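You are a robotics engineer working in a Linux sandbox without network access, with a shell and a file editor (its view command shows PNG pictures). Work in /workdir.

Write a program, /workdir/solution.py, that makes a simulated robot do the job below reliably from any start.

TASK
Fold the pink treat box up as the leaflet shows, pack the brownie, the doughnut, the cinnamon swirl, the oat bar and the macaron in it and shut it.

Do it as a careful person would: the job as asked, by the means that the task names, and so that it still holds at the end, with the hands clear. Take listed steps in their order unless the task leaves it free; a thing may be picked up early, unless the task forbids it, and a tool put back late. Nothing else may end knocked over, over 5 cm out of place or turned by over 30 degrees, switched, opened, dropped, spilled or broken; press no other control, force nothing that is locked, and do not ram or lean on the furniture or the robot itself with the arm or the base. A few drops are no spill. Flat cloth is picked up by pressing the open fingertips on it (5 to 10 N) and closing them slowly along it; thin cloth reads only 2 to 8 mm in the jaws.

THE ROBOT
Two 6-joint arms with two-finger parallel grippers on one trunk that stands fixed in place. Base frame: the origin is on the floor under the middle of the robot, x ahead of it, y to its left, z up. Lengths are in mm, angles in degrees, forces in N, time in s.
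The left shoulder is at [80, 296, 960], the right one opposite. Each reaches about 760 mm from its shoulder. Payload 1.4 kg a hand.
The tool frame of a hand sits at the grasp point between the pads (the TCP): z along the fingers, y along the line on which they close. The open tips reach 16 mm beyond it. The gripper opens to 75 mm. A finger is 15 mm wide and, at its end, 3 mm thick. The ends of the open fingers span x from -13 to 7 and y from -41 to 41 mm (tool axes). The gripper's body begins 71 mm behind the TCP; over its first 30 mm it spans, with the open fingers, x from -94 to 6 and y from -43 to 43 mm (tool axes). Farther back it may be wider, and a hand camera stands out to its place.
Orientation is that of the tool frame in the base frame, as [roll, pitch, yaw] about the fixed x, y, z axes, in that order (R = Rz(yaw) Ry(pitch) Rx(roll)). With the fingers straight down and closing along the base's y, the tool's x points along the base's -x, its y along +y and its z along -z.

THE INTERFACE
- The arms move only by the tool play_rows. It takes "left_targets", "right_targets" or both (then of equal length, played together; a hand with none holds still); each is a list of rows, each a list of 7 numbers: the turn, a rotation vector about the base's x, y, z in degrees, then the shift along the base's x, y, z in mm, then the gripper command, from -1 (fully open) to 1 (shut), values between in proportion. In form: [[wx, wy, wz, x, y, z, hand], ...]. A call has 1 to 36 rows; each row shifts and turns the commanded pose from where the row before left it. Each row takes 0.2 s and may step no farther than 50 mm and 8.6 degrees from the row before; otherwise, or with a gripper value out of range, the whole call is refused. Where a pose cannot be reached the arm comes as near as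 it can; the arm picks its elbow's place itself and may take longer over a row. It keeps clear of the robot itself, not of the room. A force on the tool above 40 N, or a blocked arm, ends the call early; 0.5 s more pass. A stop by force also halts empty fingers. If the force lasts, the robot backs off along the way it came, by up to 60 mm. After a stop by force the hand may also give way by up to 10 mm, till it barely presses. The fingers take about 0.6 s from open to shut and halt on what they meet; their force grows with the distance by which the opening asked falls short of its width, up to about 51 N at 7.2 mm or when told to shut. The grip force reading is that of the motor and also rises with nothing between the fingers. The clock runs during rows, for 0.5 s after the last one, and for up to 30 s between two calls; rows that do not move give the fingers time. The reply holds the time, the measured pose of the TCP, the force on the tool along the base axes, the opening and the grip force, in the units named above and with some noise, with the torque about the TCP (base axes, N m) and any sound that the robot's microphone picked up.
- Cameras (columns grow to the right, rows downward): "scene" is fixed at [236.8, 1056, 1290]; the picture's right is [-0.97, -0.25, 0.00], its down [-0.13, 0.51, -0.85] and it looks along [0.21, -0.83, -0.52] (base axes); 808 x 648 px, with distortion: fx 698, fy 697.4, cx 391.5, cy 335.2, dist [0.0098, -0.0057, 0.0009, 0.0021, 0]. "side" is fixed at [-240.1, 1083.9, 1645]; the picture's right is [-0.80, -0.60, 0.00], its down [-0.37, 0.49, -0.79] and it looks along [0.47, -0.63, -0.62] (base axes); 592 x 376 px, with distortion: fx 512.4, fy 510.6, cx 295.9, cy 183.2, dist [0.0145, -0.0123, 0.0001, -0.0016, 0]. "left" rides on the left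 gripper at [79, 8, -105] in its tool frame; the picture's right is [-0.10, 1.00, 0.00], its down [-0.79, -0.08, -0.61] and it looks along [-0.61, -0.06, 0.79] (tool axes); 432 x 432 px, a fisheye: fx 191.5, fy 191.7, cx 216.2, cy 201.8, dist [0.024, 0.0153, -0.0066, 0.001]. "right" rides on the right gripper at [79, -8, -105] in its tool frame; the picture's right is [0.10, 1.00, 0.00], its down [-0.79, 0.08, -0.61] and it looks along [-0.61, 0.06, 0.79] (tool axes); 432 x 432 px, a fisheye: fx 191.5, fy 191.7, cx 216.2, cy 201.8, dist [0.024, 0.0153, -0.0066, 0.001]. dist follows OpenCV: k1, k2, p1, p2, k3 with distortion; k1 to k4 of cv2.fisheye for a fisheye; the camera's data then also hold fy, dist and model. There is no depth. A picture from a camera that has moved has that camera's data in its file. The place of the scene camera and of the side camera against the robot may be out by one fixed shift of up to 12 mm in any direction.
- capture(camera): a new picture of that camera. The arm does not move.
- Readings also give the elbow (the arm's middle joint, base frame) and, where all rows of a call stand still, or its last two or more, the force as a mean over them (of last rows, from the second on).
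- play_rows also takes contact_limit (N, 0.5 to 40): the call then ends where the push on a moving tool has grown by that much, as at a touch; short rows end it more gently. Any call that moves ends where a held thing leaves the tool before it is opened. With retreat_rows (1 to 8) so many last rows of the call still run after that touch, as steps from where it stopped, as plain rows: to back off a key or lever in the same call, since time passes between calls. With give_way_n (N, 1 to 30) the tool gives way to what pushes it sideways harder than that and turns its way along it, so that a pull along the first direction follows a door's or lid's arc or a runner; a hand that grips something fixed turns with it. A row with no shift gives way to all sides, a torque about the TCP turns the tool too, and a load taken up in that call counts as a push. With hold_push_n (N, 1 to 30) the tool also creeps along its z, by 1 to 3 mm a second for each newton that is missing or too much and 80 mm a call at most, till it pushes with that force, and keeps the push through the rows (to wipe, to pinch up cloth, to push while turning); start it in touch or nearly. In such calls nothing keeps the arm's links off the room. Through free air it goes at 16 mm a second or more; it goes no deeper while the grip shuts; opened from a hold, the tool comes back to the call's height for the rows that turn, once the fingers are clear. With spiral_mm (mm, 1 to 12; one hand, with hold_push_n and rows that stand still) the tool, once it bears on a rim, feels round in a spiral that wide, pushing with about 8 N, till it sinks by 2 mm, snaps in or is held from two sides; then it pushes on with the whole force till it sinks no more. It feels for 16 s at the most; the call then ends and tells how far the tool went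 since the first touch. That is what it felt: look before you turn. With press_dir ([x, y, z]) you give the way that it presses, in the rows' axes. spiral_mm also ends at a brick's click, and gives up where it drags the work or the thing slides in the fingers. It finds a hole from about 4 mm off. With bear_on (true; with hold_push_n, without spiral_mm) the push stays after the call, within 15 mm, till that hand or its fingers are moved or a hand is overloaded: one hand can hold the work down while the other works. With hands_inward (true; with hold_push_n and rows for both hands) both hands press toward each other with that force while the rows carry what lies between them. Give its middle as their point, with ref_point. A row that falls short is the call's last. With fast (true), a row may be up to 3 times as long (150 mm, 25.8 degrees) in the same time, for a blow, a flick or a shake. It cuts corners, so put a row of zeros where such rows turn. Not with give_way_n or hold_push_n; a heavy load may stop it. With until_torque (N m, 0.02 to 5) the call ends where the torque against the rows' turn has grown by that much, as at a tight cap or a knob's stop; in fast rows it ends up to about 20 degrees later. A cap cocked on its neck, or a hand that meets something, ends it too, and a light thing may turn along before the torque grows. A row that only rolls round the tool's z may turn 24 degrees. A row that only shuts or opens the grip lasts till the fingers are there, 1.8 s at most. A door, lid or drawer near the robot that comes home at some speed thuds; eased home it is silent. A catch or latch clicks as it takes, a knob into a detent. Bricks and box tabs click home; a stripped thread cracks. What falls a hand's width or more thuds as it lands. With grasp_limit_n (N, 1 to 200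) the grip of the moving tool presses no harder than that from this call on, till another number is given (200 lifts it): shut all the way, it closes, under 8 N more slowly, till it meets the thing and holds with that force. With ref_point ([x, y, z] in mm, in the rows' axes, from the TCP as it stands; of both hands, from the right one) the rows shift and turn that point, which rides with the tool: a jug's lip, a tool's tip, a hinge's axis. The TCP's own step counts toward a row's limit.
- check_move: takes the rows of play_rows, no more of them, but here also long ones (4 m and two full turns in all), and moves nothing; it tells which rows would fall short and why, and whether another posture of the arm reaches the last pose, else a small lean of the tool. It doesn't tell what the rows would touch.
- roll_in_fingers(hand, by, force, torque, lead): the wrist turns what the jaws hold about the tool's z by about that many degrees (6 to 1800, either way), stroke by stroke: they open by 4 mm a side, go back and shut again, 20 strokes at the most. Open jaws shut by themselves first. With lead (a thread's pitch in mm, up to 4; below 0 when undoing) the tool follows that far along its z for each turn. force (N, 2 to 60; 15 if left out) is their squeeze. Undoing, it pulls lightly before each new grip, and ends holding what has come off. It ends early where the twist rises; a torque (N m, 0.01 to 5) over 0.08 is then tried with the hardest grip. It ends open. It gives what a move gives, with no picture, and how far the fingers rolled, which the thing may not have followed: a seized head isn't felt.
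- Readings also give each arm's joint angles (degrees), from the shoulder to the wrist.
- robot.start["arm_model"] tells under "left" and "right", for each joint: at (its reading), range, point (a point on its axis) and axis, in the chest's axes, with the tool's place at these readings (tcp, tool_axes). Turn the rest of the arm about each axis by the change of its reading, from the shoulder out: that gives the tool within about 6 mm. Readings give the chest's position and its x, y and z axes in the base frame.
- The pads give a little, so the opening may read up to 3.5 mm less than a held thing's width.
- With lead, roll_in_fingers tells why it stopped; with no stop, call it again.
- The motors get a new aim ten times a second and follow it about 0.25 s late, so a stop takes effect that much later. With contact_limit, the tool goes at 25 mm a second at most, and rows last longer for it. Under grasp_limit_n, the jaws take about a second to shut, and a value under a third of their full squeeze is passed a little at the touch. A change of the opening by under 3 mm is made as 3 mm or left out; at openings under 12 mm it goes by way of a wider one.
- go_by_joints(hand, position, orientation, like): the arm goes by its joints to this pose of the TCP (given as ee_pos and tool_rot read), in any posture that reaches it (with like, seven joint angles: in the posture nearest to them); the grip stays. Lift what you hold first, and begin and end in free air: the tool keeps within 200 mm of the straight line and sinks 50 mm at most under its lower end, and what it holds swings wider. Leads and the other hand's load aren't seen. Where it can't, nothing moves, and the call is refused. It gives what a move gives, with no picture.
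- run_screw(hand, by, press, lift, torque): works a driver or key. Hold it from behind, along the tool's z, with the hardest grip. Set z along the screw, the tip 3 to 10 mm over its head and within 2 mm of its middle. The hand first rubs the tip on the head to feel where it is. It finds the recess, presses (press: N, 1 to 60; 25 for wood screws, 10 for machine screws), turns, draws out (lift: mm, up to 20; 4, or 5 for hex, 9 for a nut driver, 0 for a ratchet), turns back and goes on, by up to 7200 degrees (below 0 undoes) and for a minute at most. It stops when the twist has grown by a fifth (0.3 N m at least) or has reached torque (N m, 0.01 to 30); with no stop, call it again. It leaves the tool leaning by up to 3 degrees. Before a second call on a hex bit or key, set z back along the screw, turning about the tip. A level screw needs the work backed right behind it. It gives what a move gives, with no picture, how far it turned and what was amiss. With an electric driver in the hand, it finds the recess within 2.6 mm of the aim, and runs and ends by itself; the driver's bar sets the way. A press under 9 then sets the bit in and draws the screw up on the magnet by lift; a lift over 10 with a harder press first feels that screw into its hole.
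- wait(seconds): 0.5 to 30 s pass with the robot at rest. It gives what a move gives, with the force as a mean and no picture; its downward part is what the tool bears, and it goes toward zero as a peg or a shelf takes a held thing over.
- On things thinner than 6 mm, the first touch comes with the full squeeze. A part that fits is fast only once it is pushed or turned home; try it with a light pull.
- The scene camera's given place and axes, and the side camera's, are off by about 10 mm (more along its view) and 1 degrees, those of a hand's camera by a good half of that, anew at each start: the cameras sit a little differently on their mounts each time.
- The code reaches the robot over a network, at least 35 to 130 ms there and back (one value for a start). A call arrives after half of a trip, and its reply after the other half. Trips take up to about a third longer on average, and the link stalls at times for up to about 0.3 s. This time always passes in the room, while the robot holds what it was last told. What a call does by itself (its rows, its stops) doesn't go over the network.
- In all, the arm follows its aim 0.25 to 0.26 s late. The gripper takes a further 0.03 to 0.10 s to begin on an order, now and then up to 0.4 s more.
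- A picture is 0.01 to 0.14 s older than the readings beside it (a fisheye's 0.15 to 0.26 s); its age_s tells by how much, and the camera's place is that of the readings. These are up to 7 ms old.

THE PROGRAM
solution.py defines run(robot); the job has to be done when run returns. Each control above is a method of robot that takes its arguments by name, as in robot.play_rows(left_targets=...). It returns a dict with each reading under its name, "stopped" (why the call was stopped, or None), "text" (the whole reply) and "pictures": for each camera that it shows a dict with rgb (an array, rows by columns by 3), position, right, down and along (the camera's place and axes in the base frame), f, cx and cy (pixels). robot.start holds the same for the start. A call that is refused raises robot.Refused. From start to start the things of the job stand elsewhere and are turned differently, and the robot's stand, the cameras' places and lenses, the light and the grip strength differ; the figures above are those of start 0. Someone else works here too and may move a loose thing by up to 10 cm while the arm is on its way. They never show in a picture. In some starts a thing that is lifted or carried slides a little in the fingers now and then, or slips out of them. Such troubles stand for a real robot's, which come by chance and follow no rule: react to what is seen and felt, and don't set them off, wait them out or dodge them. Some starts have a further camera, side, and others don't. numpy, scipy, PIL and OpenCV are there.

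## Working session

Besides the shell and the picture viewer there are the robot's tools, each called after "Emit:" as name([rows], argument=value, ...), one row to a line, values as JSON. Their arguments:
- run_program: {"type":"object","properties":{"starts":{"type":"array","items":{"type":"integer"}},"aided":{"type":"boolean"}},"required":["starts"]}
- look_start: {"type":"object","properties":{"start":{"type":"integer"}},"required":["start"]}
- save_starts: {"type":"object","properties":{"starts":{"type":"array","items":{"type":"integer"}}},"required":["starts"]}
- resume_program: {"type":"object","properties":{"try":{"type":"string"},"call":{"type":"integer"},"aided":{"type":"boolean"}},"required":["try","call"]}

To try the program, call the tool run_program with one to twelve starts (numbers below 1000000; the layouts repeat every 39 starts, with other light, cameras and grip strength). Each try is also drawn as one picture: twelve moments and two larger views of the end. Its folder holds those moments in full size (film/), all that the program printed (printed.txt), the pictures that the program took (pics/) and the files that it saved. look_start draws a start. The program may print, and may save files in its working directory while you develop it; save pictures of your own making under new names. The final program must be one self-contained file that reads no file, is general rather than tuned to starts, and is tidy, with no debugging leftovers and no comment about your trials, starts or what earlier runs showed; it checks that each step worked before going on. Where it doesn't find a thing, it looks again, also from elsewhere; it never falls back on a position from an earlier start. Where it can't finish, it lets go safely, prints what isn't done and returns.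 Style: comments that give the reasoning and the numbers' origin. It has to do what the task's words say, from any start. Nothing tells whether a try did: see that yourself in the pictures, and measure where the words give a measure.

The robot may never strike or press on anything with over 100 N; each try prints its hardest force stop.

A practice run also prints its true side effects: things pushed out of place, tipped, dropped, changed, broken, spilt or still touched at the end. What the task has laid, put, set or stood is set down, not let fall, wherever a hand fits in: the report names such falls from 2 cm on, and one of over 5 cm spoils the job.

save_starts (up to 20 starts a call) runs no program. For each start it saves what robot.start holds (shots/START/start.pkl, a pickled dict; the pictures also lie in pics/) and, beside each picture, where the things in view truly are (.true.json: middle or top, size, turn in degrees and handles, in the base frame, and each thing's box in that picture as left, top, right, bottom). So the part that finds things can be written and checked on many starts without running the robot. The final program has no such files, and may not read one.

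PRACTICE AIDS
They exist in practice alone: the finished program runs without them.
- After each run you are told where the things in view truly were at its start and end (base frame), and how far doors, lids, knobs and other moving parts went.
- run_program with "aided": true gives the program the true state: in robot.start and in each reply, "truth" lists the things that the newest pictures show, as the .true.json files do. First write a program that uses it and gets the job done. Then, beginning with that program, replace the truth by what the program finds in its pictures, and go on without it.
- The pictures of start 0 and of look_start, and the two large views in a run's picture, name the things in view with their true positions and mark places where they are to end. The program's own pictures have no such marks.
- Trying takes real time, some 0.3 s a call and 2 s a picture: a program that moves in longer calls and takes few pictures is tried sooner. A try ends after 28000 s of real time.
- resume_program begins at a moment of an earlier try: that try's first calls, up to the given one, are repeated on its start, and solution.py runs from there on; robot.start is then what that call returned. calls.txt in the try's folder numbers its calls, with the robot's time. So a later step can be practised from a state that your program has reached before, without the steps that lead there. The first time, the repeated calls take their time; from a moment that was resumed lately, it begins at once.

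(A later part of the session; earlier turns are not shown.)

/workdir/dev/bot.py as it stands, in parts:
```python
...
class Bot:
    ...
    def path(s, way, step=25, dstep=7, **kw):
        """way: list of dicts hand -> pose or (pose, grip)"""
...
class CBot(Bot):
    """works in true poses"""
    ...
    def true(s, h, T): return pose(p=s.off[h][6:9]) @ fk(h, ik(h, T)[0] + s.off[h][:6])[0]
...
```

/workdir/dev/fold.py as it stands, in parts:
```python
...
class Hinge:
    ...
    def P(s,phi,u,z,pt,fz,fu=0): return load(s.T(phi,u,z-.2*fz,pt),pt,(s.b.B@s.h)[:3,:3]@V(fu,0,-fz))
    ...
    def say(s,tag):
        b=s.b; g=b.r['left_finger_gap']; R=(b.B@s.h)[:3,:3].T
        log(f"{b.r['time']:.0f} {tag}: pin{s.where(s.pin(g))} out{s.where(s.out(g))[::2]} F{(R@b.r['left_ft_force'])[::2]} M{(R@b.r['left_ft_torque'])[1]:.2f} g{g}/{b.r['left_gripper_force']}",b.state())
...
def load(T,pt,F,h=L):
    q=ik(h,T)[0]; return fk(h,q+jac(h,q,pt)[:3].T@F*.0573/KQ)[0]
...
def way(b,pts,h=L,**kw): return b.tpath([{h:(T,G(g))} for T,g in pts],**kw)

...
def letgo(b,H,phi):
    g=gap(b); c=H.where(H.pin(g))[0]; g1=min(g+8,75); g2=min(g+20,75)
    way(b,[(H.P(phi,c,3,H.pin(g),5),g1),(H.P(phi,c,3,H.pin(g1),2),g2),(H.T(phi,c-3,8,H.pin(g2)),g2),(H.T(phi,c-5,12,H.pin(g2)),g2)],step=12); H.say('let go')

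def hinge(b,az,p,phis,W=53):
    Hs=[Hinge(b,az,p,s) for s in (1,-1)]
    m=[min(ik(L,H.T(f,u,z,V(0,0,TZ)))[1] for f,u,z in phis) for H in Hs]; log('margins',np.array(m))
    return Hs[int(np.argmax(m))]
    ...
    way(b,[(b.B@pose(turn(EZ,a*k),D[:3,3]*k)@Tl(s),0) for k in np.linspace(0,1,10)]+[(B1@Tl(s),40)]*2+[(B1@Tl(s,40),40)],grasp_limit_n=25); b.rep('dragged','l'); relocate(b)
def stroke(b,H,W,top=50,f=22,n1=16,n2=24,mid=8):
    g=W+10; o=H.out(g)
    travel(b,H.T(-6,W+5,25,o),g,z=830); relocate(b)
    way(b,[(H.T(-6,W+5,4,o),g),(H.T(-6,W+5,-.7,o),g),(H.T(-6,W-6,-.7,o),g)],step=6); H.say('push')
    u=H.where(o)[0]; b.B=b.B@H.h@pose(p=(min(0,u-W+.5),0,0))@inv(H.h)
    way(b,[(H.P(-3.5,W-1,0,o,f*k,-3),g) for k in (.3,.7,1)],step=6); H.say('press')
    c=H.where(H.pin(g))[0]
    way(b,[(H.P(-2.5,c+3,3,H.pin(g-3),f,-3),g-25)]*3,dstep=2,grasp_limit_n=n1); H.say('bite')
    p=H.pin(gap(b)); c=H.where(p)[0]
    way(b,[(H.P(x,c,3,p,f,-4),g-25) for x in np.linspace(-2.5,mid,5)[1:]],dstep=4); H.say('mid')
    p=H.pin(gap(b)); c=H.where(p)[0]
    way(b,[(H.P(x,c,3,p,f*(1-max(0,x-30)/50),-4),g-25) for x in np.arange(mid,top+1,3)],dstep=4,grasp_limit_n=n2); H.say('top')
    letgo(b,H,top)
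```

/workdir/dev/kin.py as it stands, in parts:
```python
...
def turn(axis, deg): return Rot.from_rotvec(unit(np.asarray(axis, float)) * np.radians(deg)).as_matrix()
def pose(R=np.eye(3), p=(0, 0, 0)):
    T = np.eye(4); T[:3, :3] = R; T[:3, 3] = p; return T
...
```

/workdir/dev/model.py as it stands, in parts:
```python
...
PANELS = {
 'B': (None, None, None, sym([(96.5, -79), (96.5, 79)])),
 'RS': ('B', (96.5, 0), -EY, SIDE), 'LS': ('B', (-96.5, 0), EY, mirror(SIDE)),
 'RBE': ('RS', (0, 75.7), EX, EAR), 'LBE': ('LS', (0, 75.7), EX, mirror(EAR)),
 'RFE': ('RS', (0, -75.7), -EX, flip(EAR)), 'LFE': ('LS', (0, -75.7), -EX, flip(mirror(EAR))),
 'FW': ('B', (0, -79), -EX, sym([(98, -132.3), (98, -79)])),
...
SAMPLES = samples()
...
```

```bash
cd /workdir; for d in $(ls -d runs/* | tail -2); do cut -c1-150 $d/log.txt | uniq -w 8 | grep -v 'push\|press'; done
```

```text
IW
margins [ 32.9 -41.2]
7 bite: pin[-5.5 -1.2 -0.2] out[51.7 -2.6] F[ 1.1 22.4] M0.33 g56.2/15.5 box 395,228,742,-2,t0 
9 mid: pin[-7.  -2.9 -1.1] out[49.3  6.4] F[ 3.7 22.7] M0.73 g55.8/13.6 box 395,228,742,-2,t0 WT=6 IW=6
12 top: pin[-0.9  0.2  8.3] out[25.2 39.9] F[ 4.5 12.1] M0.14 g40.0/12.2 box 395,234,742,-2,t0 WT=7 IW=47
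14 let go: pin[-3.7 -1.  12.2] out[34.8 58.9] F[ 0.6 -1.8] M-0.05 g59.5/0.0 box 395,234,742,-2,t0 IW=19
RS
margins [23.7 18.7]
25 bite: pin[-9.5 -1.4 -1.9] out[49.3 -4.1] F[ 3.7 21.9] M0.53 g57.9/16.4 box 395,234,741,-2,t0 IW=19 RS=1
26 mid: pin[-11.7  -1.9  -2.5] out[46.2  5.3] F[ 2.9 21.2] M0.71 g57.4/13.4 box 395,234,741,-2,t0 IW=19 RS=13
30 top: pin[-12.1  -1.1   2.2] out[14.5 32.9] F[1.6 7.8] M-0.04 g39.6/0.1 box 389,236,741,-2,t0 IW=19
32 let go: pin[-15.   -0.5  12.5] out[23.4 58.9] F[ 1.3 -2. ] M-0.03 g59.2/0.1 box 389,236,742,-2,t0 IW=19
LS
margins [4.7 6.2]
40 bite: pin[-6.2 -1.3 -0.1] out[51.7 -2.5] F[ 2.1 26. ] M0.23 g56.9/15.6 box 397,237,741,-1,t0 IW=19
41 mid: pin[-6.7 -1.4 -0. ] out[50.1  7.9] F[ 4.  23.7] M0.83 g56.4/13.8 box 397,237,741,-1,t0 IW=19 LS=12
45 top: pin[-4.  -2.4  3.5] out[21.7 33.1] F[4.7 6.1] M0.01 g38.2/0.1 box 402,237,741,-1,t0 IW=19
47 let go: pin[-7.5  0.2 10.7] out[30.3 55.9] F[-0.6 -0.7] M-0.01 g57.9/0.1 box 401,236,742,-1,t0 IW=19
RW
margins [ 5.8 13.9]
UNREACH left [ -3.3  49.6  89.9  90.5  -1.1 -91. ] -2.5020777070887874
  ! left hand out of reach, approached as far as the arm can : row 1 (row 1: joint 4 at its end (1 is at the shoulder); short by 16.0 mm and 0.0 degre
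STOP 
  ! left hand out of reach, approached as far as the arm can : row 12 (row 12: joint 4, 6 at its end (1 is at the shoulder); short by 6.0 mm and 4.0 d
STOP 
  ! left hand out of reach, approached as far as the arm can : row 1 (row 1: joint 4, 6 at its end (1 is at the shoulder); short by 4.0 mm and 4.0 deg
STOP 
68 bite: pin[ 36.9 -31.   15.9] out[31.5 35.6] F[ 1.3 -0.3] M0.05 g30.9/0.2 box 401,236,742,-1,t0 
70 mid: pin[-24.7 -32.7  18.6] out[-31.9  37.5] F[ 2.3 -0.3] M0.06 g30.9/0.1 box 401,236,742,-1,t0 
UNREACH left [ 31.7  14.5 152.2  11.8  -5.2 121. ] -3.0037157484348285
  ! left hand out of reach, approached as far as the arm can : row 3 (row 3: the arm would meet the robot's body; short by 20.0 mm and 0.0 degrees)
STOP 
71 top: pin[-62.8 -34.   20.8] out[-70.   39.7] F[ 0.8 -1.1] M0.01 g30.9/0.1 box 401,236,742,-1,t0 
UNREACH left [ 78.9  27.9 175.4 -34.  -47.1 164. ] -45.99258367912469
  ! left hand out of reach, approached as far as the arm can : row 1 (row 1: the arm would meet the robot's body; short by 3.0 mm and 6.0 degrees)
STOP 
72 let go: pin[-62.  -30.6  18.5] out[-71.2  42.1] F[ 1.4 -0.1] M0.12 g38.9/0.0 box 401,236,742,-1,t0 
FL
margins [-5.7 11.3]
STOP stopped in row 1 (left hand): the arm was blocked (hand on the robot's body); th
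86 bite: pin[-7.8  1.4 -0.6] out[42.  -2.9] F[ 2.6 22.1] M0.50 g48.8/14.0 box 401,237,742,-1,t0 FL=0
87 mid: pin[-9.   3.  -1.4] out[39.9  5.5] F[ 5.1 23.2] M0.59 g48.4/11.3 box 401,237,742,-1,t0 FL=13
91 top: pin[-8.9 -1.   1.7] out[12.4 26. ] F[0.2 8.1] M-0.08 g31.3/0.0 box 403,229,742,-1,t0 FL=19
93 let go: pin[-12.5   0.4  12. ] out[20.6 52. ] F[ 0.6 -2.5] M-0.06 g50.9/0.1 box 403,225,742,-1,t0 FL=19
LW
margins [-1.4 -2.9]
UNREACH left [ 28.6   2.2 139.6  33.   -2.9 119.1] -1.1150200363320835
102 bite: pin[-10.5   0.6  -1.7] out[40.1 -3.1] F[ 4.7 26.8] M0.64 g49.6/15.5 box 409,223,742,-3,t0 FL=19 LW=1
104 mid: pin[-11.3   0.8  -0.5] out[38.2  6.5] F[ 3.6 22.6] M0.68 g49.0/11.0 box 409,223,742,-3,t0 FL=19 LW=12
108 top: pin[-9.4  1.3  4. ] out[11.5 28.7] F[5.2 6.6] M-0.03 g31.3/0.1 box 413,222,742,-4,t0 FL=19
UNREACH left [ 14.1  66.4  72.8  88.4  10.4 100.3] -0.415057150381557
  ! left hand out of reach, approached as far as the arm can : row 3 (row 3: joint 4 at its end (1 is at the shoulder); short by 9.0 mm and 1.0 degree
STOP stopped in row 4 (left hand): the arm was blocked (hand on something outside); t
109 let go: pin[-7.6 -3.6  6.1] out[25.1 45.9] F[-3.  -0.3] M0.01 g50.9/0.0 box 414,225,742,-3,t0 LID=-1 FL=19 LW=1
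IW
margins [16.7  2. ]
8 bite: pin[-8.2 -0.8  0.3] out[50.2 -2.2] F[ 3.4 23.3] M0.53 g57.5/15.9 box 379,254,742,37,t0 WT=1
10 mid: pin[-9.9 -1.6 -0.7] out[47.7  7. ] F[ 2.7 24.9] M0.71 g57.1/13.8 box 379,254,742,37,t0 WT=6 IW=6
13 top: pin[-1.4  2.6  9.9] out[23.8 41. ] F[3.9 9.5] M0.08 g39.1/10.3 box 377,260,742,37,t0 WT=8 IW=47
15 let go: pin[-4.5 -1.  12.2] out[33.6 58.3] F[ 0.  -2.2] M-0.01 g58.8/0.1 box 379,256,742,37,t0 IW=19
RS
margins [-2.9 30.1]
25 bite: pin[-8.7  1.  -0.5] out[50.4 -3.4] F[ 3.  22.5] M0.59 g58.1/10.8 box 380,257,741,37,t0 IW=19 RS=1
27 mid: pin[-9.7  0.7 -0.7] out[48.6  7.3] F[ 4.6 22.4] M0.67 g57.8/15.1 box 380,257,741,37,t0 IW=19 RS=13
30 top: pin[-7.8 -2.3  3.1] out[18.8 33.5] F[3.5 7.4] M-0.02 g39.4/0.0 box 378,255,741,37,t0 IW=19
32 let go: pin[-12.    0.8  13.4] out[26.4 59.7] F[-0.4 -0.6] M-0.03 g59.2/0.1 box 378,255,742,37,t0 IW=19
LS
margins [ 15.8 -35.9]
40 bite: pin[-4.9 -3.5  1. ] out[54.5 -0.9] F[ 4.2 28.9] M0.76 g58.5/11.3 box 377,254,741,37,t0 IW=19
42 mid: pin[-5.8 -2.5  1.6] out[52.8  9.3] F[ 3.3 24.4] M0.81 g58.1/16.9 box 377,254,741,37,t0 IW=19 LS=11
46 top: pin[-5.3 -2.6  4.5] out[20.4 33.4] F[4.2 5.4] M0.01 g37.7/0.1 box 379,256,741,37,t0 IW=19 LS=4
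47 let go: pin[-9.5  0.2 11. ] out[28.1 56.2] F[-2.3 -0.6] M-0.01 g57.8/0.1 box 379,256,742,37,t0 IW=19 LS=4
RW
margins [ 9.2 10.4]
56 bite: pin[-12.3  -0.9   0.4] out[41.1 -1.7] F[ 4.3 23.8] M0.61 g52.4/12.0 box 379,256,742,37,t0 RW=2
57 mid: pin[-13.6  -1.2  -0.4] out[38.9  6.9] F[ 1.8 27.5] M0.72 g52.0/16.5 box 379,256,742,37,t0 RW=14
61 top: pin[-13.1  -2.6   3.6] out[ 7.7 27. ] F[1.1 7. ] M0.01 g30.3/0.1 box 378,253,742,38,t0 RW=4
63 let go: pin[-16.9   0.3  12.2] out[15.6 51.5] F[-0.2 -2.6] M-0.04 g50.0/0.1 box 378,254,742,38,t0 RW=4
```

```bash
cd /workdir
python3 - <<'E'
s=open('dev/fold.py').read()
i=s.index("    way(b,[(H.P(x,c,3,p,f,-4),g-25) for x in np.linspace(-2.5,mid")
s=s[:i]+'''    way(b,[(H.P(x,c,3,p,f*(1-max(0,x-30)/50),-3),g-25) for x in np.arange(0,top+1,3.5)],dstep=5); H.say('top')
    letgo(b,H,top)
'''
s=s.replace("def stroke(b,H,W,top=50,f=22,n1=16,n2=24,mid=8)","def stroke(b,H,W,top=42,f=20,n1=15)")
open('dev/fold.py','w').write(s)
E
cat > solution.py <<'E'
import sys; sys.path.insert(0,'/workdir/dev')
import fold
from fold import *
def run(robot):
    k=3 if abs([t for t in robot.start['truth'] if t['name']=='pink treat box'][0]['yaw']-37)<3 else 1
    b=CBot(robot,CAL[k]); fold.TZ={3:16,1:17.4}[k]; b.B=b.box()
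    for n,az,p,W in [('IW',-90,(0,-139),51.5),('RS',0,(96.5,0),53.5),('LS',180,(-96.5,0),53.5),('RW',0,(92,215),45) if k==3 else ('FL',90,(0,280),44)]:
        log(n); H=hinge(b,az,p,[(-6,25,25),(42,15,22)]); stroke(b,H,W); b.by(L,(0,0,40))
E
```

```text
(no output)
```

Emit:
run_program(starts=[3,1], aided=true)

```text
start 3: the program ran to its end; ended at 58 s after 32 calls; force stops 0; side effects: none; picture: runs/033_start3/film.png
truly, at the start (base frame, mm): pink treat box middle [379.0, 255.0, 741.0], turned 37.0 degrees; brownie middle [556.0, -131.0, 766.0], turned 115.0 degrees; pink treat box inside top [377.0, 256.0, 743.0], turned 37.0 degrees; doughnut middle [477.0, -161.0, 763.0], turned 111.0 degrees; cinnamon swirl middle [397.0, -192.0, 763.0], turned 151.0 degrees; oat bar middle [498.0, -43.0, 763.0], turned -162.0 degrees; macaron middle [386.0, -86.0, 764.0], turned 111.0 degrees; pink treat box left front ear middle [345.0, 96.0, 741.0], turned to -0.0 degrees (shut 90.0, open 0.0); pink treat box left side middle [281.0, 180.0, 741.0], turned to 0.0 degrees (shut 90.0, open 0.0); pink treat box front wall middle [443.0, 171.0, 741.0], turned to -0.0 degrees (shut 90.0, open 0.0); pink treat box wall top middle [461.0, 147.0, 741.0], turned to -0.0 degrees (shut 90.0, open 0.0); serving board middle [459.0, -109.0, 746.0], turned 111.0 degrees; pink treat box inner wall middle [479.0, 124.0, 741.0], turned to -0.0 degrees (shut 90.0, open 0.0); pink treat box left back ear middle [217.0, 263.0, 741.0], turned to 0.0 degrees (shut 90.0, open 0.0); pink treat box back wall middle [314.0, 339.0, 741.0], turned to -0.0 degrees (shut 90.0, open 0.0); pink treat box right front ear middle [540.0, 246.0, 741.0], turned to -0.0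 degrees (shut 90.0, open 0.0)
truly, at the end (base frame, mm): pink treat box middle [376.0, 254.0, 742.0], turned 38.0 degrees; brownie middle [556.0, -131.0, 766.0], turned 115.0 degrees; pink treat box inside top [375.0, 255.0, 743.0], turned 38.0 degrees; doughnut middle [477.0, -161.0, 763.0], turned 111.0 degrees; cinnamon swirl middle [397.0, -192.0, 763.0], turned 151.0 degrees; oat bar middle [498.0, -43.0, 763.0], turned -162.0 degrees; macaron middle [386.0, -86.0, 764.0], turned 111.0 degrees; pink treat box right lid wing middle [333.0, 487.0, 746.0], turned to 13.4 degrees (shut 90.0, open 0.0); pink treat box lid middle [247.0, 415.0, 741.0], turned to 0.0 degrees (shut 90.0, open 0.0); pink treat box right back ear middle [406.0, 412.0, 747.0], turned to 0.0 degrees (shut 90.0, open 0.0); pink treat box lid flap middle [188.0, 490.0, 742.0], turned to 0.1 degrees (shut 90.0, open 0.0); pink treat box back wall middle [310.0, 337.0, 742.0], turned to -0.0 degrees (shut 90.0, open 0.0); pink treat box left lid wing middle [157.0, 348.0, 741.0], turned to -0.0 degrees (shut 90.0, open 0.0); pink treat box right side middle [472.0, 330.0, 747.0], turned to 11.5 degrees (shut 90.0, open 0.0); serving board middle [459.0, -109.0, 746.0], turned 111.0 degrees; pink treat box left back ear middle [214.0, 260.0, 746.0], turned to 0.1 degrees (shut 90.0, open 0.0)
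truly, parts that move: pink treat box left front ear turns from 90 (shut) to 0 (open) degrees: -0 at the start, -0 to -0 on the way, 0 at the end; pink treat box left side turns from 90 (shut) to 0 (open) degrees: 0 at the start, 0 to 9.7 on the way, 9.7 at the end; pink treat box front wall turns from 90 (shut) to 0 (open) degrees: -0 at the start, -0.1 to 0.1 on the way, 0.1 at the end; pink treat box wall top turns from 90 (shut) to 0 (open) degrees: -0 at the start, -0 to 15.2 on the way, 2.5 at the end; pink treat box inner wall turns from 90 (shut) to 0 (open) degrees: -0 at the start, -0 to 33 on the way, 10.5 at the end; pink treat box left back ear turns from 90 (shut) to 0 (open) degrees: 0 at the start, 0 to 0.1 on the way, 0.1 at the end; pink treat box back wall turns from 90 (shut) to 0 (open) degrees: -0 at the start, -0 to -0 on the way, -0 at the end; pink treat box right front ear turns from 90 (shut) to 0 (open) degrees: -0 at the start, -0 to -0 on the way, 0 at the end

start 1: the program ran to its end; ended at 60 s after 32 calls; force stops 0; side effects: none; picture: runs/033_start1/film.png
truly, at the start (base frame, mm): pink treat box middle [395.0, 230.0, 741.0], turned -2.0 degrees; brownie middle [275.0, -77.0, 766.0], turned -86.0 degrees; pink treat box inside top [395.0, 232.0, 743.0], turned -2.0 degrees; doughnut middle [359.0, -76.0, 763.0], turned -90.0 degrees; cinnamon swirl middle [445.0, -76.0, 763.0], turned -50.0 degrees; oat bar middle [299.0, -180.0, 763.0], turned -3.0 degrees; macaron middle [419.0, -179.0, 764.0], turned -90.0 degrees; pink treat box front wall middle [391.0, 124.0, 741.0], turned to -0.0 degrees (shut 90.0, open 0.0); pink treat box wall top middle [390.0, 95.0, 741.0], turned to -0.0 degrees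 (shut 90.0, open 0.0); pink treat box left front ear middle [268.0, 130.0, 741.0], turned to -0.0 degrees (shut 90.0, open 0.0); pink treat box left side middle [272.0, 235.0, 741.0], turned to 0.0 degrees (shut 90.0, open 0.0); pink treat box inner wall middle [389.0, 65.0, 741.0], turned to -0.0 degrees (shut 90.0, open 0.0); pink treat box right front ear middle [514.0, 120.0, 741.0], turned to -0.0 degrees (shut 90.0, open 0.0); pink treat box right side middle [518.0, 225.0, 741.0], turned to 0.0 degrees (shut 90.0, open 0.0); pink treat box back wall middle [400.0, 336.0, 741.0], turned to -0.0 degrees (shut 90.0, open 0.0); pink treat box left back ear middle [277.0, 340.0, 741.0], turned to 0.0 degrees (shut 90.0, open 0.0)
truly, at the end (base frame, mm): pink treat box middle [404.0, 230.0, 742.0], turned -2.0 degrees; brownie middle [275.0, -77.0, 766.0], turned -86.0 degrees; pink treat box inside top [404.0, 231.0, 743.0], turned -2.0 degrees; doughnut middle [359.0, -76.0, 763.0], turned -90.0 degrees; cinnamon swirl middle [445.0, -76.0, 763.0], turned -50.0 degrees; oat bar middle [299.0, -180.0, 763.0], turned -3.0 degrees; macaron middle [419.0, -179.0, 764.0], turned -90.0 degrees; pink treat box lid flap middle [412.0, 531.0, 747.0], turned to 14.6 degrees (shut 90.0, open 0.0); pink treat box lid middle [409.0, 436.0, 741.0], turned to 0.0 degrees (shut 90.0, open 0.0); pink treat box left lid wing middle [297.0, 442.0, 742.0], turned to 0.1 degrees (shut 90.0, open 0.0); pink treat box right lid wing middle [522.0, 436.0, 742.0], turned to 0.1 degrees (shut 90.0, open 0.0); pink treat box back wall middle [407.0, 335.0, 742.0], turned to -0.0 degrees (shut 90.0, open 0.0); pink treat box left back ear middle [284.0, 338.0, 745.0], turned to 0.0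 degrees (shut 90.0, open 0.0); pink treat box right back ear middle [529.0, 331.0, 746.0], turned to 0.0 degrees (shut 90.0, open 0.0); pink treat box left side middle [281.0, 233.0, 745.0], turned to 7.5 degrees (shut 90.0, open 0.0); pink treat box right side middle [526.0, 226.0, 746.0], turned to 9.4 degrees (shut 90.0, open 0.0)
truly, parts that move: pink treat box front wall turns from 90 (shut) to 0 (open) degrees: -0 at the start, -0.1 to 0.1 on the way, 0.1 at the end; pink treat box wall top turns from 90 (shut) to 0 (open) degrees: -0 at the start, -0.1 to 0.3 on the way, 0.1 at the end; pink treat box left front ear turns from 90 (shut) to 0 (open) degrees: -0 at the start, -0 to -0 on the way, 0 at the end; pink treat box left side turns from 90 (shut) to 0 (open) degrees: 0 at the start, 0 to 7.5 on the way, 7.5 at the end; pink treat box inner wall turns from 90 (shut) to 0 (open) degrees: -0 at the start, -0.1 to 10.9 on the way, 10.8 at the end; pink treat box right front ear turns from 90 (shut) to 0 (open) degrees: -0 at the start, -0 to -0 on the way, 0 at the end; pink treat box right side turns from 90 (shut) to 0 (open) degrees: 0 at the start, 0 to 9.4 on the way, 9.4 at the end; pink treat box back wall turns from 90 (shut) to 0 (open) degrees: -0 at the start, -0 to -0 on the way, -0 at the end
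```

```bash
cd /workdir; for d in $(ls -d runs/* | tail -2); do cut -c1-150 $d/log.txt | uniq -w 8 | grep -v 'push\|press\|marg'; done
```

```text
IW
7 bite: pin[-5.6 -1.   0.1] out[51.4 -2.3] F[ 1.5 20.6] M0.47 g56.1/14.3 box 395,228,742,-2,t0 
11 top: pin[-3.1  0.5  2. ] out[26.5 27.7] F[2.6 9.1] M0.05 g38.2/0.1 box 396,233,742,-2,t0 IW=11
13 let go: pin[-7.5 -0.4 11.3] out[36.6 51.4] F[ 0.9 -0.9] M0.01 g58.6/0.1 box 395,234,742,-2,t0 IW=11
RS
24 bite: pin[-9.9 -1.8 -1.5] out[50.5 -4.1] F[ 4.9 20.7] M0.55 g59.5/9.6 box 397,234,741,-2,t0 IW=11 RS=1
28 top: pin[-7.5 -0.6  1.5] out[23.1 28.4] F[2.5 5.2] M-0.04 g39.8/0.0 box 394,235,741,-2,t0 IW=11 RS=9
30 let go: pin[-10.9  -0.6  12.3] out[33.6 52.9] F[ 1.3 -0.3] M-0.03 g59.2/0.1 box 393,235,742,-2,t0 IW=11 RS=9
LS
38 bite: pin[-9.2 -2.  -0.2] out[47.9 -2.2] F[ 5.7 25.3] M0.75 g56.2/13.6 box 405,236,741,-2,t0 IW=11 LS=0
41 top: pin[-5.4 -2.7  3. ] out[23.8 28.5] F[3.8 7.3] M0.07 g37.8/0.0 box 405,236,741,-2,t0 IW=11 LS=8 RS=9
43 let go: pin[-9.8 -0.8 10.6] out[33.5 49.8] F[ 1.3 -0.8] M0.03 g57.4/0.1 box 404,236,742,-2,t0 IW=11 LS=8 RS=9
FL
54 bite: pin[-8.5 -0.  -0.1] out[42.  -2.6] F[ 2.9 19. ] M0.35 g49.6/12.4 box 404,237,742,-2,t0 RS=9
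57 top: pin[-5.3 -1.4  1.5] out[18.3 21.8] F[2.9 9.9] M-0.02 g30.1/0.0 box 404,232,742,-2,t0 LS=8 RS=9 FL=15
59 let go: pin[-8.3  0.3 12.4] out[29.1 46.4] F[ 0.4 -1.6] M-0.02 g49.6/0.0 box 404,230,742,-2,t0 LS=8 RS=9 FL=15
IW
8 bite: pin[-7.5 -1.2  0.7] out[49.8 -1.6] F[ 2.6 22.7] M0.50 g56.4/15.5 box 379,254,742,37,t0 WT=1
11 top: pin[-5.2 -2.   1.8] out[33.9 37.7] F[-1.5 15.9] M0.35 g52.0/11.1 box 379,255,742,37,t0 WT=15 IW=33
13 let go: pin[-9.5 -0.9 11.1] out[43.9 59.9] F[ 1.3 -1. ] M-0.03 g71.4/0.1 box 378,256,742,38,t0 WT=2 IW=10
RS
23 bite: pin[-7.3  0.3  0.5] out[51.1 -2.4] F[ 2.6 20.6] M0.53 g57.5/14.9 box 379,257,741,38,t0 WT=2 IW=10
27 top: pin[-3.4 -1.5  2.2] out[26.1 27.8] F[1.1 9.1] M0.01 g38.1/0.1 box 377,256,741,38,t0 WT=2 IW=10 RS=12
28 let go: pin[-7.5  1.  12.6] out[36.4 52.8] F[ 1.8 -1.7] M-0.02 g58.5/0.0 box 377,255,742,37,t0 WT=2 IW=10 RS=12
LS
37 bite: pin[-5.6 -2.5  1.4] out[53.9 -0.7] F[ 3.5 28.2] M0.54 g58.5/15.0 box 376,254,741,37,t0 WT=2 IW=10
41 top: pin[-3.5 -2.4  3.5] out[25.9 28.7] F[0.8 9.2] M0.07 g37.7/0.1 box 377,255,741,37,t0 WT=2 IW=10 LS=10 RS=12
42 let go: pin[-7.   1.3 10.4] out[36.6 49.8] F[-0.5 -0.9] M0.01 g57.8/0.1 box 377,255,742,37,t0 WT=2 IW=10 LS=10 RS=12
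RW
52 bite: pin[-11.8  -1.1   0.3] out[40.8 -1.8] F[ 3.2 23.1] M0.52 g51.7/14.5 box 377,255,742,37,t0 RS=12 RW=1
55 top: pin[-8.9 -3.9  3.6] out[15.1 24.7] F[2. 6.] M-0.02 g30.9/0.2 box 375,252,742,39,t0 RS=12 RW=13
57 let go: pin[-12.    0.2  12.6] out[26.2 47.4] F[ 1.3 -0.9] M-0.00 g50.7/0.0 box 376,254,742,38,t0 RS=12 RW=13
```

```bash
cd /workdir
cat tools/table.py; python3 tools/table.py | cut -c1-150
```

```text
import json,pickle,glob,numpy as np
for s in range(40):
    th={}
    for f in glob.glob(f'shots/{s}/pics/*.true.json'):
        for t in json.load(open(f))['things']: th[t['name']]=t
    st=pickle.load(open(f'shots/{s}/start.pkl','rb'))
    b=th['pink treat box']
    print(s,b['centre'],b['size'],b['yaw'],'cam',st['pictures']['scene']['position'],list(st['pictures']),st['chest position'], [ (n[:3],th[n]['centre'][:2]) for n in ['brownie','doughnut','cinnamon swirl','oat bar','macaron'] if n in th], len(th))
names=set()
for f in glob.glob(f'shots/*/pics/*.true.json'):
    for t in json.load(open(f))['things']: names.add(t['name'])
print(names)
0 [440.0, 357.0, 741.0] [193.0, 158.0, 3.0] -30.0 cam [ 236.8 1056.  1290. ] ['scene', 'right', 'left', 'side'] [0.0, 0.1, 960.1] [('bro', [532.0, -56
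1 [395.0, 230.0, 741.0] [193.0, 158.0, 3.0] -2.0 cam [ -30.3 1237.4 1293.8] ['scene', 'right', 'left', 'side'] [0.1, -0.0, 960.0] [('bro', [275.0, -77
2 [512.0, 190.0, 741.0] [193.0, 158.0, 3.0] 34.0 cam [ 328.2  972.4 1202. ] ['scene', 'right', 'left', 'side'] [-0.2, 0.0, 960.1] [('bro', [436.0, -80
3 [379.0, 255.0, 741.0] [193.0, 158.0, 3.0] 37.0 cam [ -43.   965.9 1152.5] ['scene', 'right', 'left', 'side'] [-0.1, 0.1, 960.3] [('bro', [556.0, -13
4 [385.0, 275.0, 741.0] [193.0, 158.0, 3.0] 0.0 cam [-108.2 1237.7 1350. ] ['scene', 'right', 'left', 'side'] [-0.1, 0.2, 960.0] [('bro', [514.0, -98.
5 [437.0, 215.0, 741.0] [193.0, 158.0, 3.0] -10.0 cam [ -11.9 1250.4 1309.9] ['scene', 'right', 'left', 'side'] [-0.2, 0.1, 960.1] [('bro', [257.0, -1
6 [454.0, 242.0, 741.0] [193.0, 158.0, 3.0] 27.0 cam [ 143.7 -606.8 1062.6] ['scene', 'right', 'left', 'side'] [0.0, -0.1, 960.1] [('bro', [376.0, -36
7 [416.0, 268.0, 741.0] [193.0, 158.0, 3.0] 38.0 cam [-140.2 1267.4 1290.4] ['scene', 'right', 'left', 'side'] [0.1, -0.1, 960.0] [('bro', [547.0, -13
8 [469.0, 239.0, 741.0] [193.0, 158.0, 3.0] 18.0 cam [ 114.1 -566.2 1101.9] ['scene', 'right', 'left', 'side'] [-0.1, 0.1, 960.0] [('bro', [440.0, -39
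9 [522.0, 224.0, 741.0] [193.0, 158.0, 3.0] -35.0 cam [-242.8 1083.7 1140.2] ['scene', 'right', 'left', 'side'] [-0.1, 0.1, 960.1] [('bro', [401.0, -8
10 [435.0, 113.0, 741.0] [193.0, 158.0, 3.0] 4.0 cam [ 121.7  805.3 1197.1] ['scene', 'right', 'left', 'side'] [0.2, 0.0, 960.1] [('bro', [411.0, -189
11 [429.0, 221.0, 741.0] [193.0, 158.0, 3.0] -16.0 cam [ 398.5 -665.6 1111.2] ['scene', 'right', 'left', 'side'] [-0.0, -0.1, 960.1] [('bro', [323.0, 
12 [364.0, 143.0, 741.0] [193.0, 158.0, 3.0] 14.0 cam [  57.8 -766.1 1089.9] ['scene', 'right', 'left', 'side'] [0.0, -0.1, 960.0] [('bro', [449.0, -2
13 [366.0, 211.0, 741.0] [193.0, 158.0, 3.0] -17.0 cam [ 103.5  895.8 1263.5] ['scene', 'right', 'left', 'side'] [-0.1, 0.2, 960.1] [('bro', [250.0, -
14 [338.0, 264.0, 741.0] [193.0, 158.0, 3.0] -8.0 cam [ 628.5 -581.  1104.8] ['scene', 'right', 'left', 'side'] [0.1, -0.0, 960.0] [('bro', [413.0, -1
15 [401.0, 345.0, 741.0] [193.0, 158.0, 3.0] 36.0 cam [-203.7  939.  1179.4] ['scene', 'right', 'left', 'side'] [-0.1, 0.0, 960.0] [('bro', [370.0, -1
16 [436.0, 225.0, 741.0] [193.0, 158.0, 3.0] 3.0 cam [ -52.2  843.6 1141.1] ['scene', 'right', 'left', 'side'] [-0.0, 0.0, 960.0] [('bro', [577.0, -24
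17 [428.0, 274.0, 741.0] [193.0, 158.0, 3.0] -22.0 cam [-135.2  769.7 1216.7] ['scene', 'right', 'left', 'side'] [-0.1, 0.0, 959.9] [('bro', [621.0, -
18 [505.0, 288.0, 741.0] [193.0, 158.0, 3.0] 33.0 cam [ 302.3  998.4 1330.4] ['scene', 'right', 'left', 'side'] [0.0, -0.1, 960.0] [('bro', [454.0, 19
19 [461.0, 262.0, 741.0] [193.0, 158.0, 3.0] 19.0 cam [ -68.3  905.3 1117.5] ['scene', 'right', 'left', 'side'] [-0.1, 0.2, 959.8] [('bro', [427.0, -6
20 [465.0, 209.0, 741.0] [193.0, 158.0, 3.0] -27.0 cam [ 157.7 -583.4 1129.7] ['scene', 'right', 'left', 'side'] [-0.0, 0.1, 960.1] [('bro', [418.0, -
21 [437.0, 117.0, 741.0] [193.0, 158.0, 3.0] 7.0 cam [ 299.8  881.1 1179.6] ['scene', 'right', 'left', 'side'] [-0.0, 0.1, 960.0] [('bro', [404.0, -12
22 [447.0, 167.0, 741.0] [193.0, 158.0, 3.0] -4.0 cam [ -50.8  790.5 1051.6] ['scene', 'right', 'left', 'side'] [0.1, 0.0, 960.2] [('bro', [363.0, -13
23 [324.0, 129.0, 741.0] [193.0, 158.0, 3.0] -12.0 cam [ 532.9  892.1 1080.5] ['scene', 'right', 'left', 'side'] [0.1, 0.0, 960.0] [('bro', [307.0, -1
24 [351.0, 296.0, 741.0] [193.0, 158.0, 3.0] 15.0 cam [  86.5 1003.7 1281.6] ['scene', 'right', 'left', 'side'] [0.0, 0.2, 960.0] [('bro', [264.0, -6.
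25 [336.0, 146.0, 741.0] [193.0, 158.0, 3.0] 11.0 cam [ 500.8  913.  1162.5] ['scene', 'right', 'left', 'side'] [0.0, -0.1, 960.0] [('bro', [253.0, -1
26 [437.0, 150.0, 741.0] [193.0, 158.0, 3.0] -21.0 cam [ 211.8  888.8 1110.4] ['scene', 'right', 'left', 'side'] [0.0, -0.0, 960.0] [('bro', [376.0, -
27 [365.0, 169.0, 741.0] [193.0, 158.0, 3.0] -7.0 cam [ 160.9  913.8 1239.5] ['scene', 'right', 'left', 'side'] [0.0, 0.1, 960.0] [('bro', [251.0, -78
28 [431.0, 120.0, 741.0] [193.0, 158.0, 3.0] -28.0 cam [ 190.2  836.  1160.3] ['scene', 'right', 'left', 'side'] [-0.0, 0.1, 960.2] [('bro', [613.0, -
29 [403.0, 165.0, 741.0] [193.0, 158.0, 3.0] 7.0 cam [  19.1  849.1 1161.7] ['scene', 'right', 'left', 'side'] [0.1, -0.0, 959.9] [('bro', [378.0, -80
30 [471.0, 225.0, 741.0] [193.0, 158.0, 3.0] -14.0 cam [-185.2 1181.4 1155. ] ['scene', 'right', 'left', 'side'] [-0.1, 0.0, 960.0] [('bro', [594.0, -
31 [431.0, 155.0, 741.0] [193.0, 158.0, 3.0] 10.0 cam [ 207.5  895.4 1205.3] ['scene', 'right', 'left', 'side'] [0.2, -0.2, 960.0] [('bro', [451.0, -1
32 [381.0, 223.0, 741.0] [193.0, 158.0, 3.0] -14.0 cam [ -13.5  834.6 1309.9] ['scene', 'right', 'left', 'side'] [-0.2, -0.0, 960.0] [('bro', [373.0, 
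33 [400.0, 278.0, 741.0] [193.0, 158.0, 3.0] 7.0 cam [  38.   958.4 1238.4] ['scene', 'right', 'left', 'side'] [0.1, -0.3, 960.2] [('bro', [222.0, -67
34 [470.0, 197.0, 741.0] [193.0, 158.0, 3.0] -5.0 cam [  62.   878.9 1103.6] ['scene', 'right', 'left', 'side'] [0.1, 0.1, 960.1] [('bro', [410.0, -74
35 [408.0, 330.0, 741.0] [193.0, 158.0, 3.0] 10.0 cam [ 103.4 1032.7 1246.7] ['scene', 'right', 'left', 'side'] [0.0, -0.0, 960.1] [('bro', [450.0, -6
36 [472.0, 172.0, 741.0] [193.0, 158.0, 3.0] 12.0 cam [ 258.4  946.1 1114.2] ['scene', 'right', 'left', 'side'] [-0.0, 0.1, 959.9] [('bro', [406.0, -1
37 [347.0, 326.0, 741.0] [193.0, 158.0, 3.0] -4.0 cam [ 433.  1100.5 1087.6] ['scene', 'right', 'left', 'side'] [-0.1, 0.1, 959.9] [('bro', [295.0, -6
38 [504.0, 83.0, 741.0] [193.0, 158.0, 3.0] 2.0 cam [  67.5 -699.5 1089.7] ['scene', 'right', 'left', 'side'] [-0.0, -0.1, 960.1] [('bro', [360.0, -18
39 [440.0, 357.0, 741.0] [193.0, 158.0, 3.0] -30.0 cam [ 235.7 1107.9 1118. ] ['scene', 'right', 'left', 'side'] [-0.0, 0.1, 959.9] [('bro', [532.0, -
{'oat bar', 'pink treat box lid', 'pink treat box wall top', 'pink treat box left lid wing', 'doughnut', 'pink treat box inside', 'pink treat box left
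```

```bash
cd /workdir; cat > tools/layouts.py <<'E'
import json,glob,sys
sys.path.insert(0,'/workdir/dev')
from model import *
def things(s):
    th={}
    for f in glob.glob(f'/workdir/shots/{s}/pics/*.true.json'):
        for t in json.load(open(f))['things']: th[t['name']]=t
    return th
if __name__=='__main__':
  OUT=np.concatenate([SAMPLES[n][0] for n in PANELS]); o=[]
  for s in range(39):
    th=things(s); bd=th.get('serving board')
    if not bd: o.append(f'{s}:?'); continue
    D=inv(pose(turn(EZ,bd['yaw']),bd['centre'])); r=[]
    for yaw in (-15,0,15):
        for y in range(400,-100,-5):
            P=np.abs(app(D@pose(turn(EZ,yaw),(390,y,740)),OUT)[:,:2])-np.array(bd['size'][:2])/2
            if np.linalg.norm(np.maximum(P,0),axis=1).min()<20: break
        r.append(y+5)
    o.append(f"{s}:{r}")
  print(' '.join(o))
E
python3 tools/layouts.py
```

```text
0:? 1:? 2:[190, 175, 180] 3:[210, 215, 205] 4:[295, 300, 310] 5:[165, 155, 165] 6:[240, 230, 230] 7:? 8:[230, 230, 215] 9:[190, 175, 190] 10:[80, 65, 80] 11:[200, 190, 195] 12:[115, 105, 115] 13:[225, 220, 230] 14:[210, 220, 225] 15:? 16:? 17:? 18:? 19:? 20:[185, 175, 175] 21:[140, 130, 135] 22:[140, 125, 135] 23:[150, 140, 140] 24:? 25:[155, 145, 145] 26:[125, 115, 130] 27:[170, 170, 180] 28:[80, 85, 80] 29:[185, 180, 190] 30:? 31:[150, 140, 140] 32:? 33:[240, 220, 230] 34:? 35:? 36:[140, 130, 135] 37:? 38:[75, 80, 90]
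```

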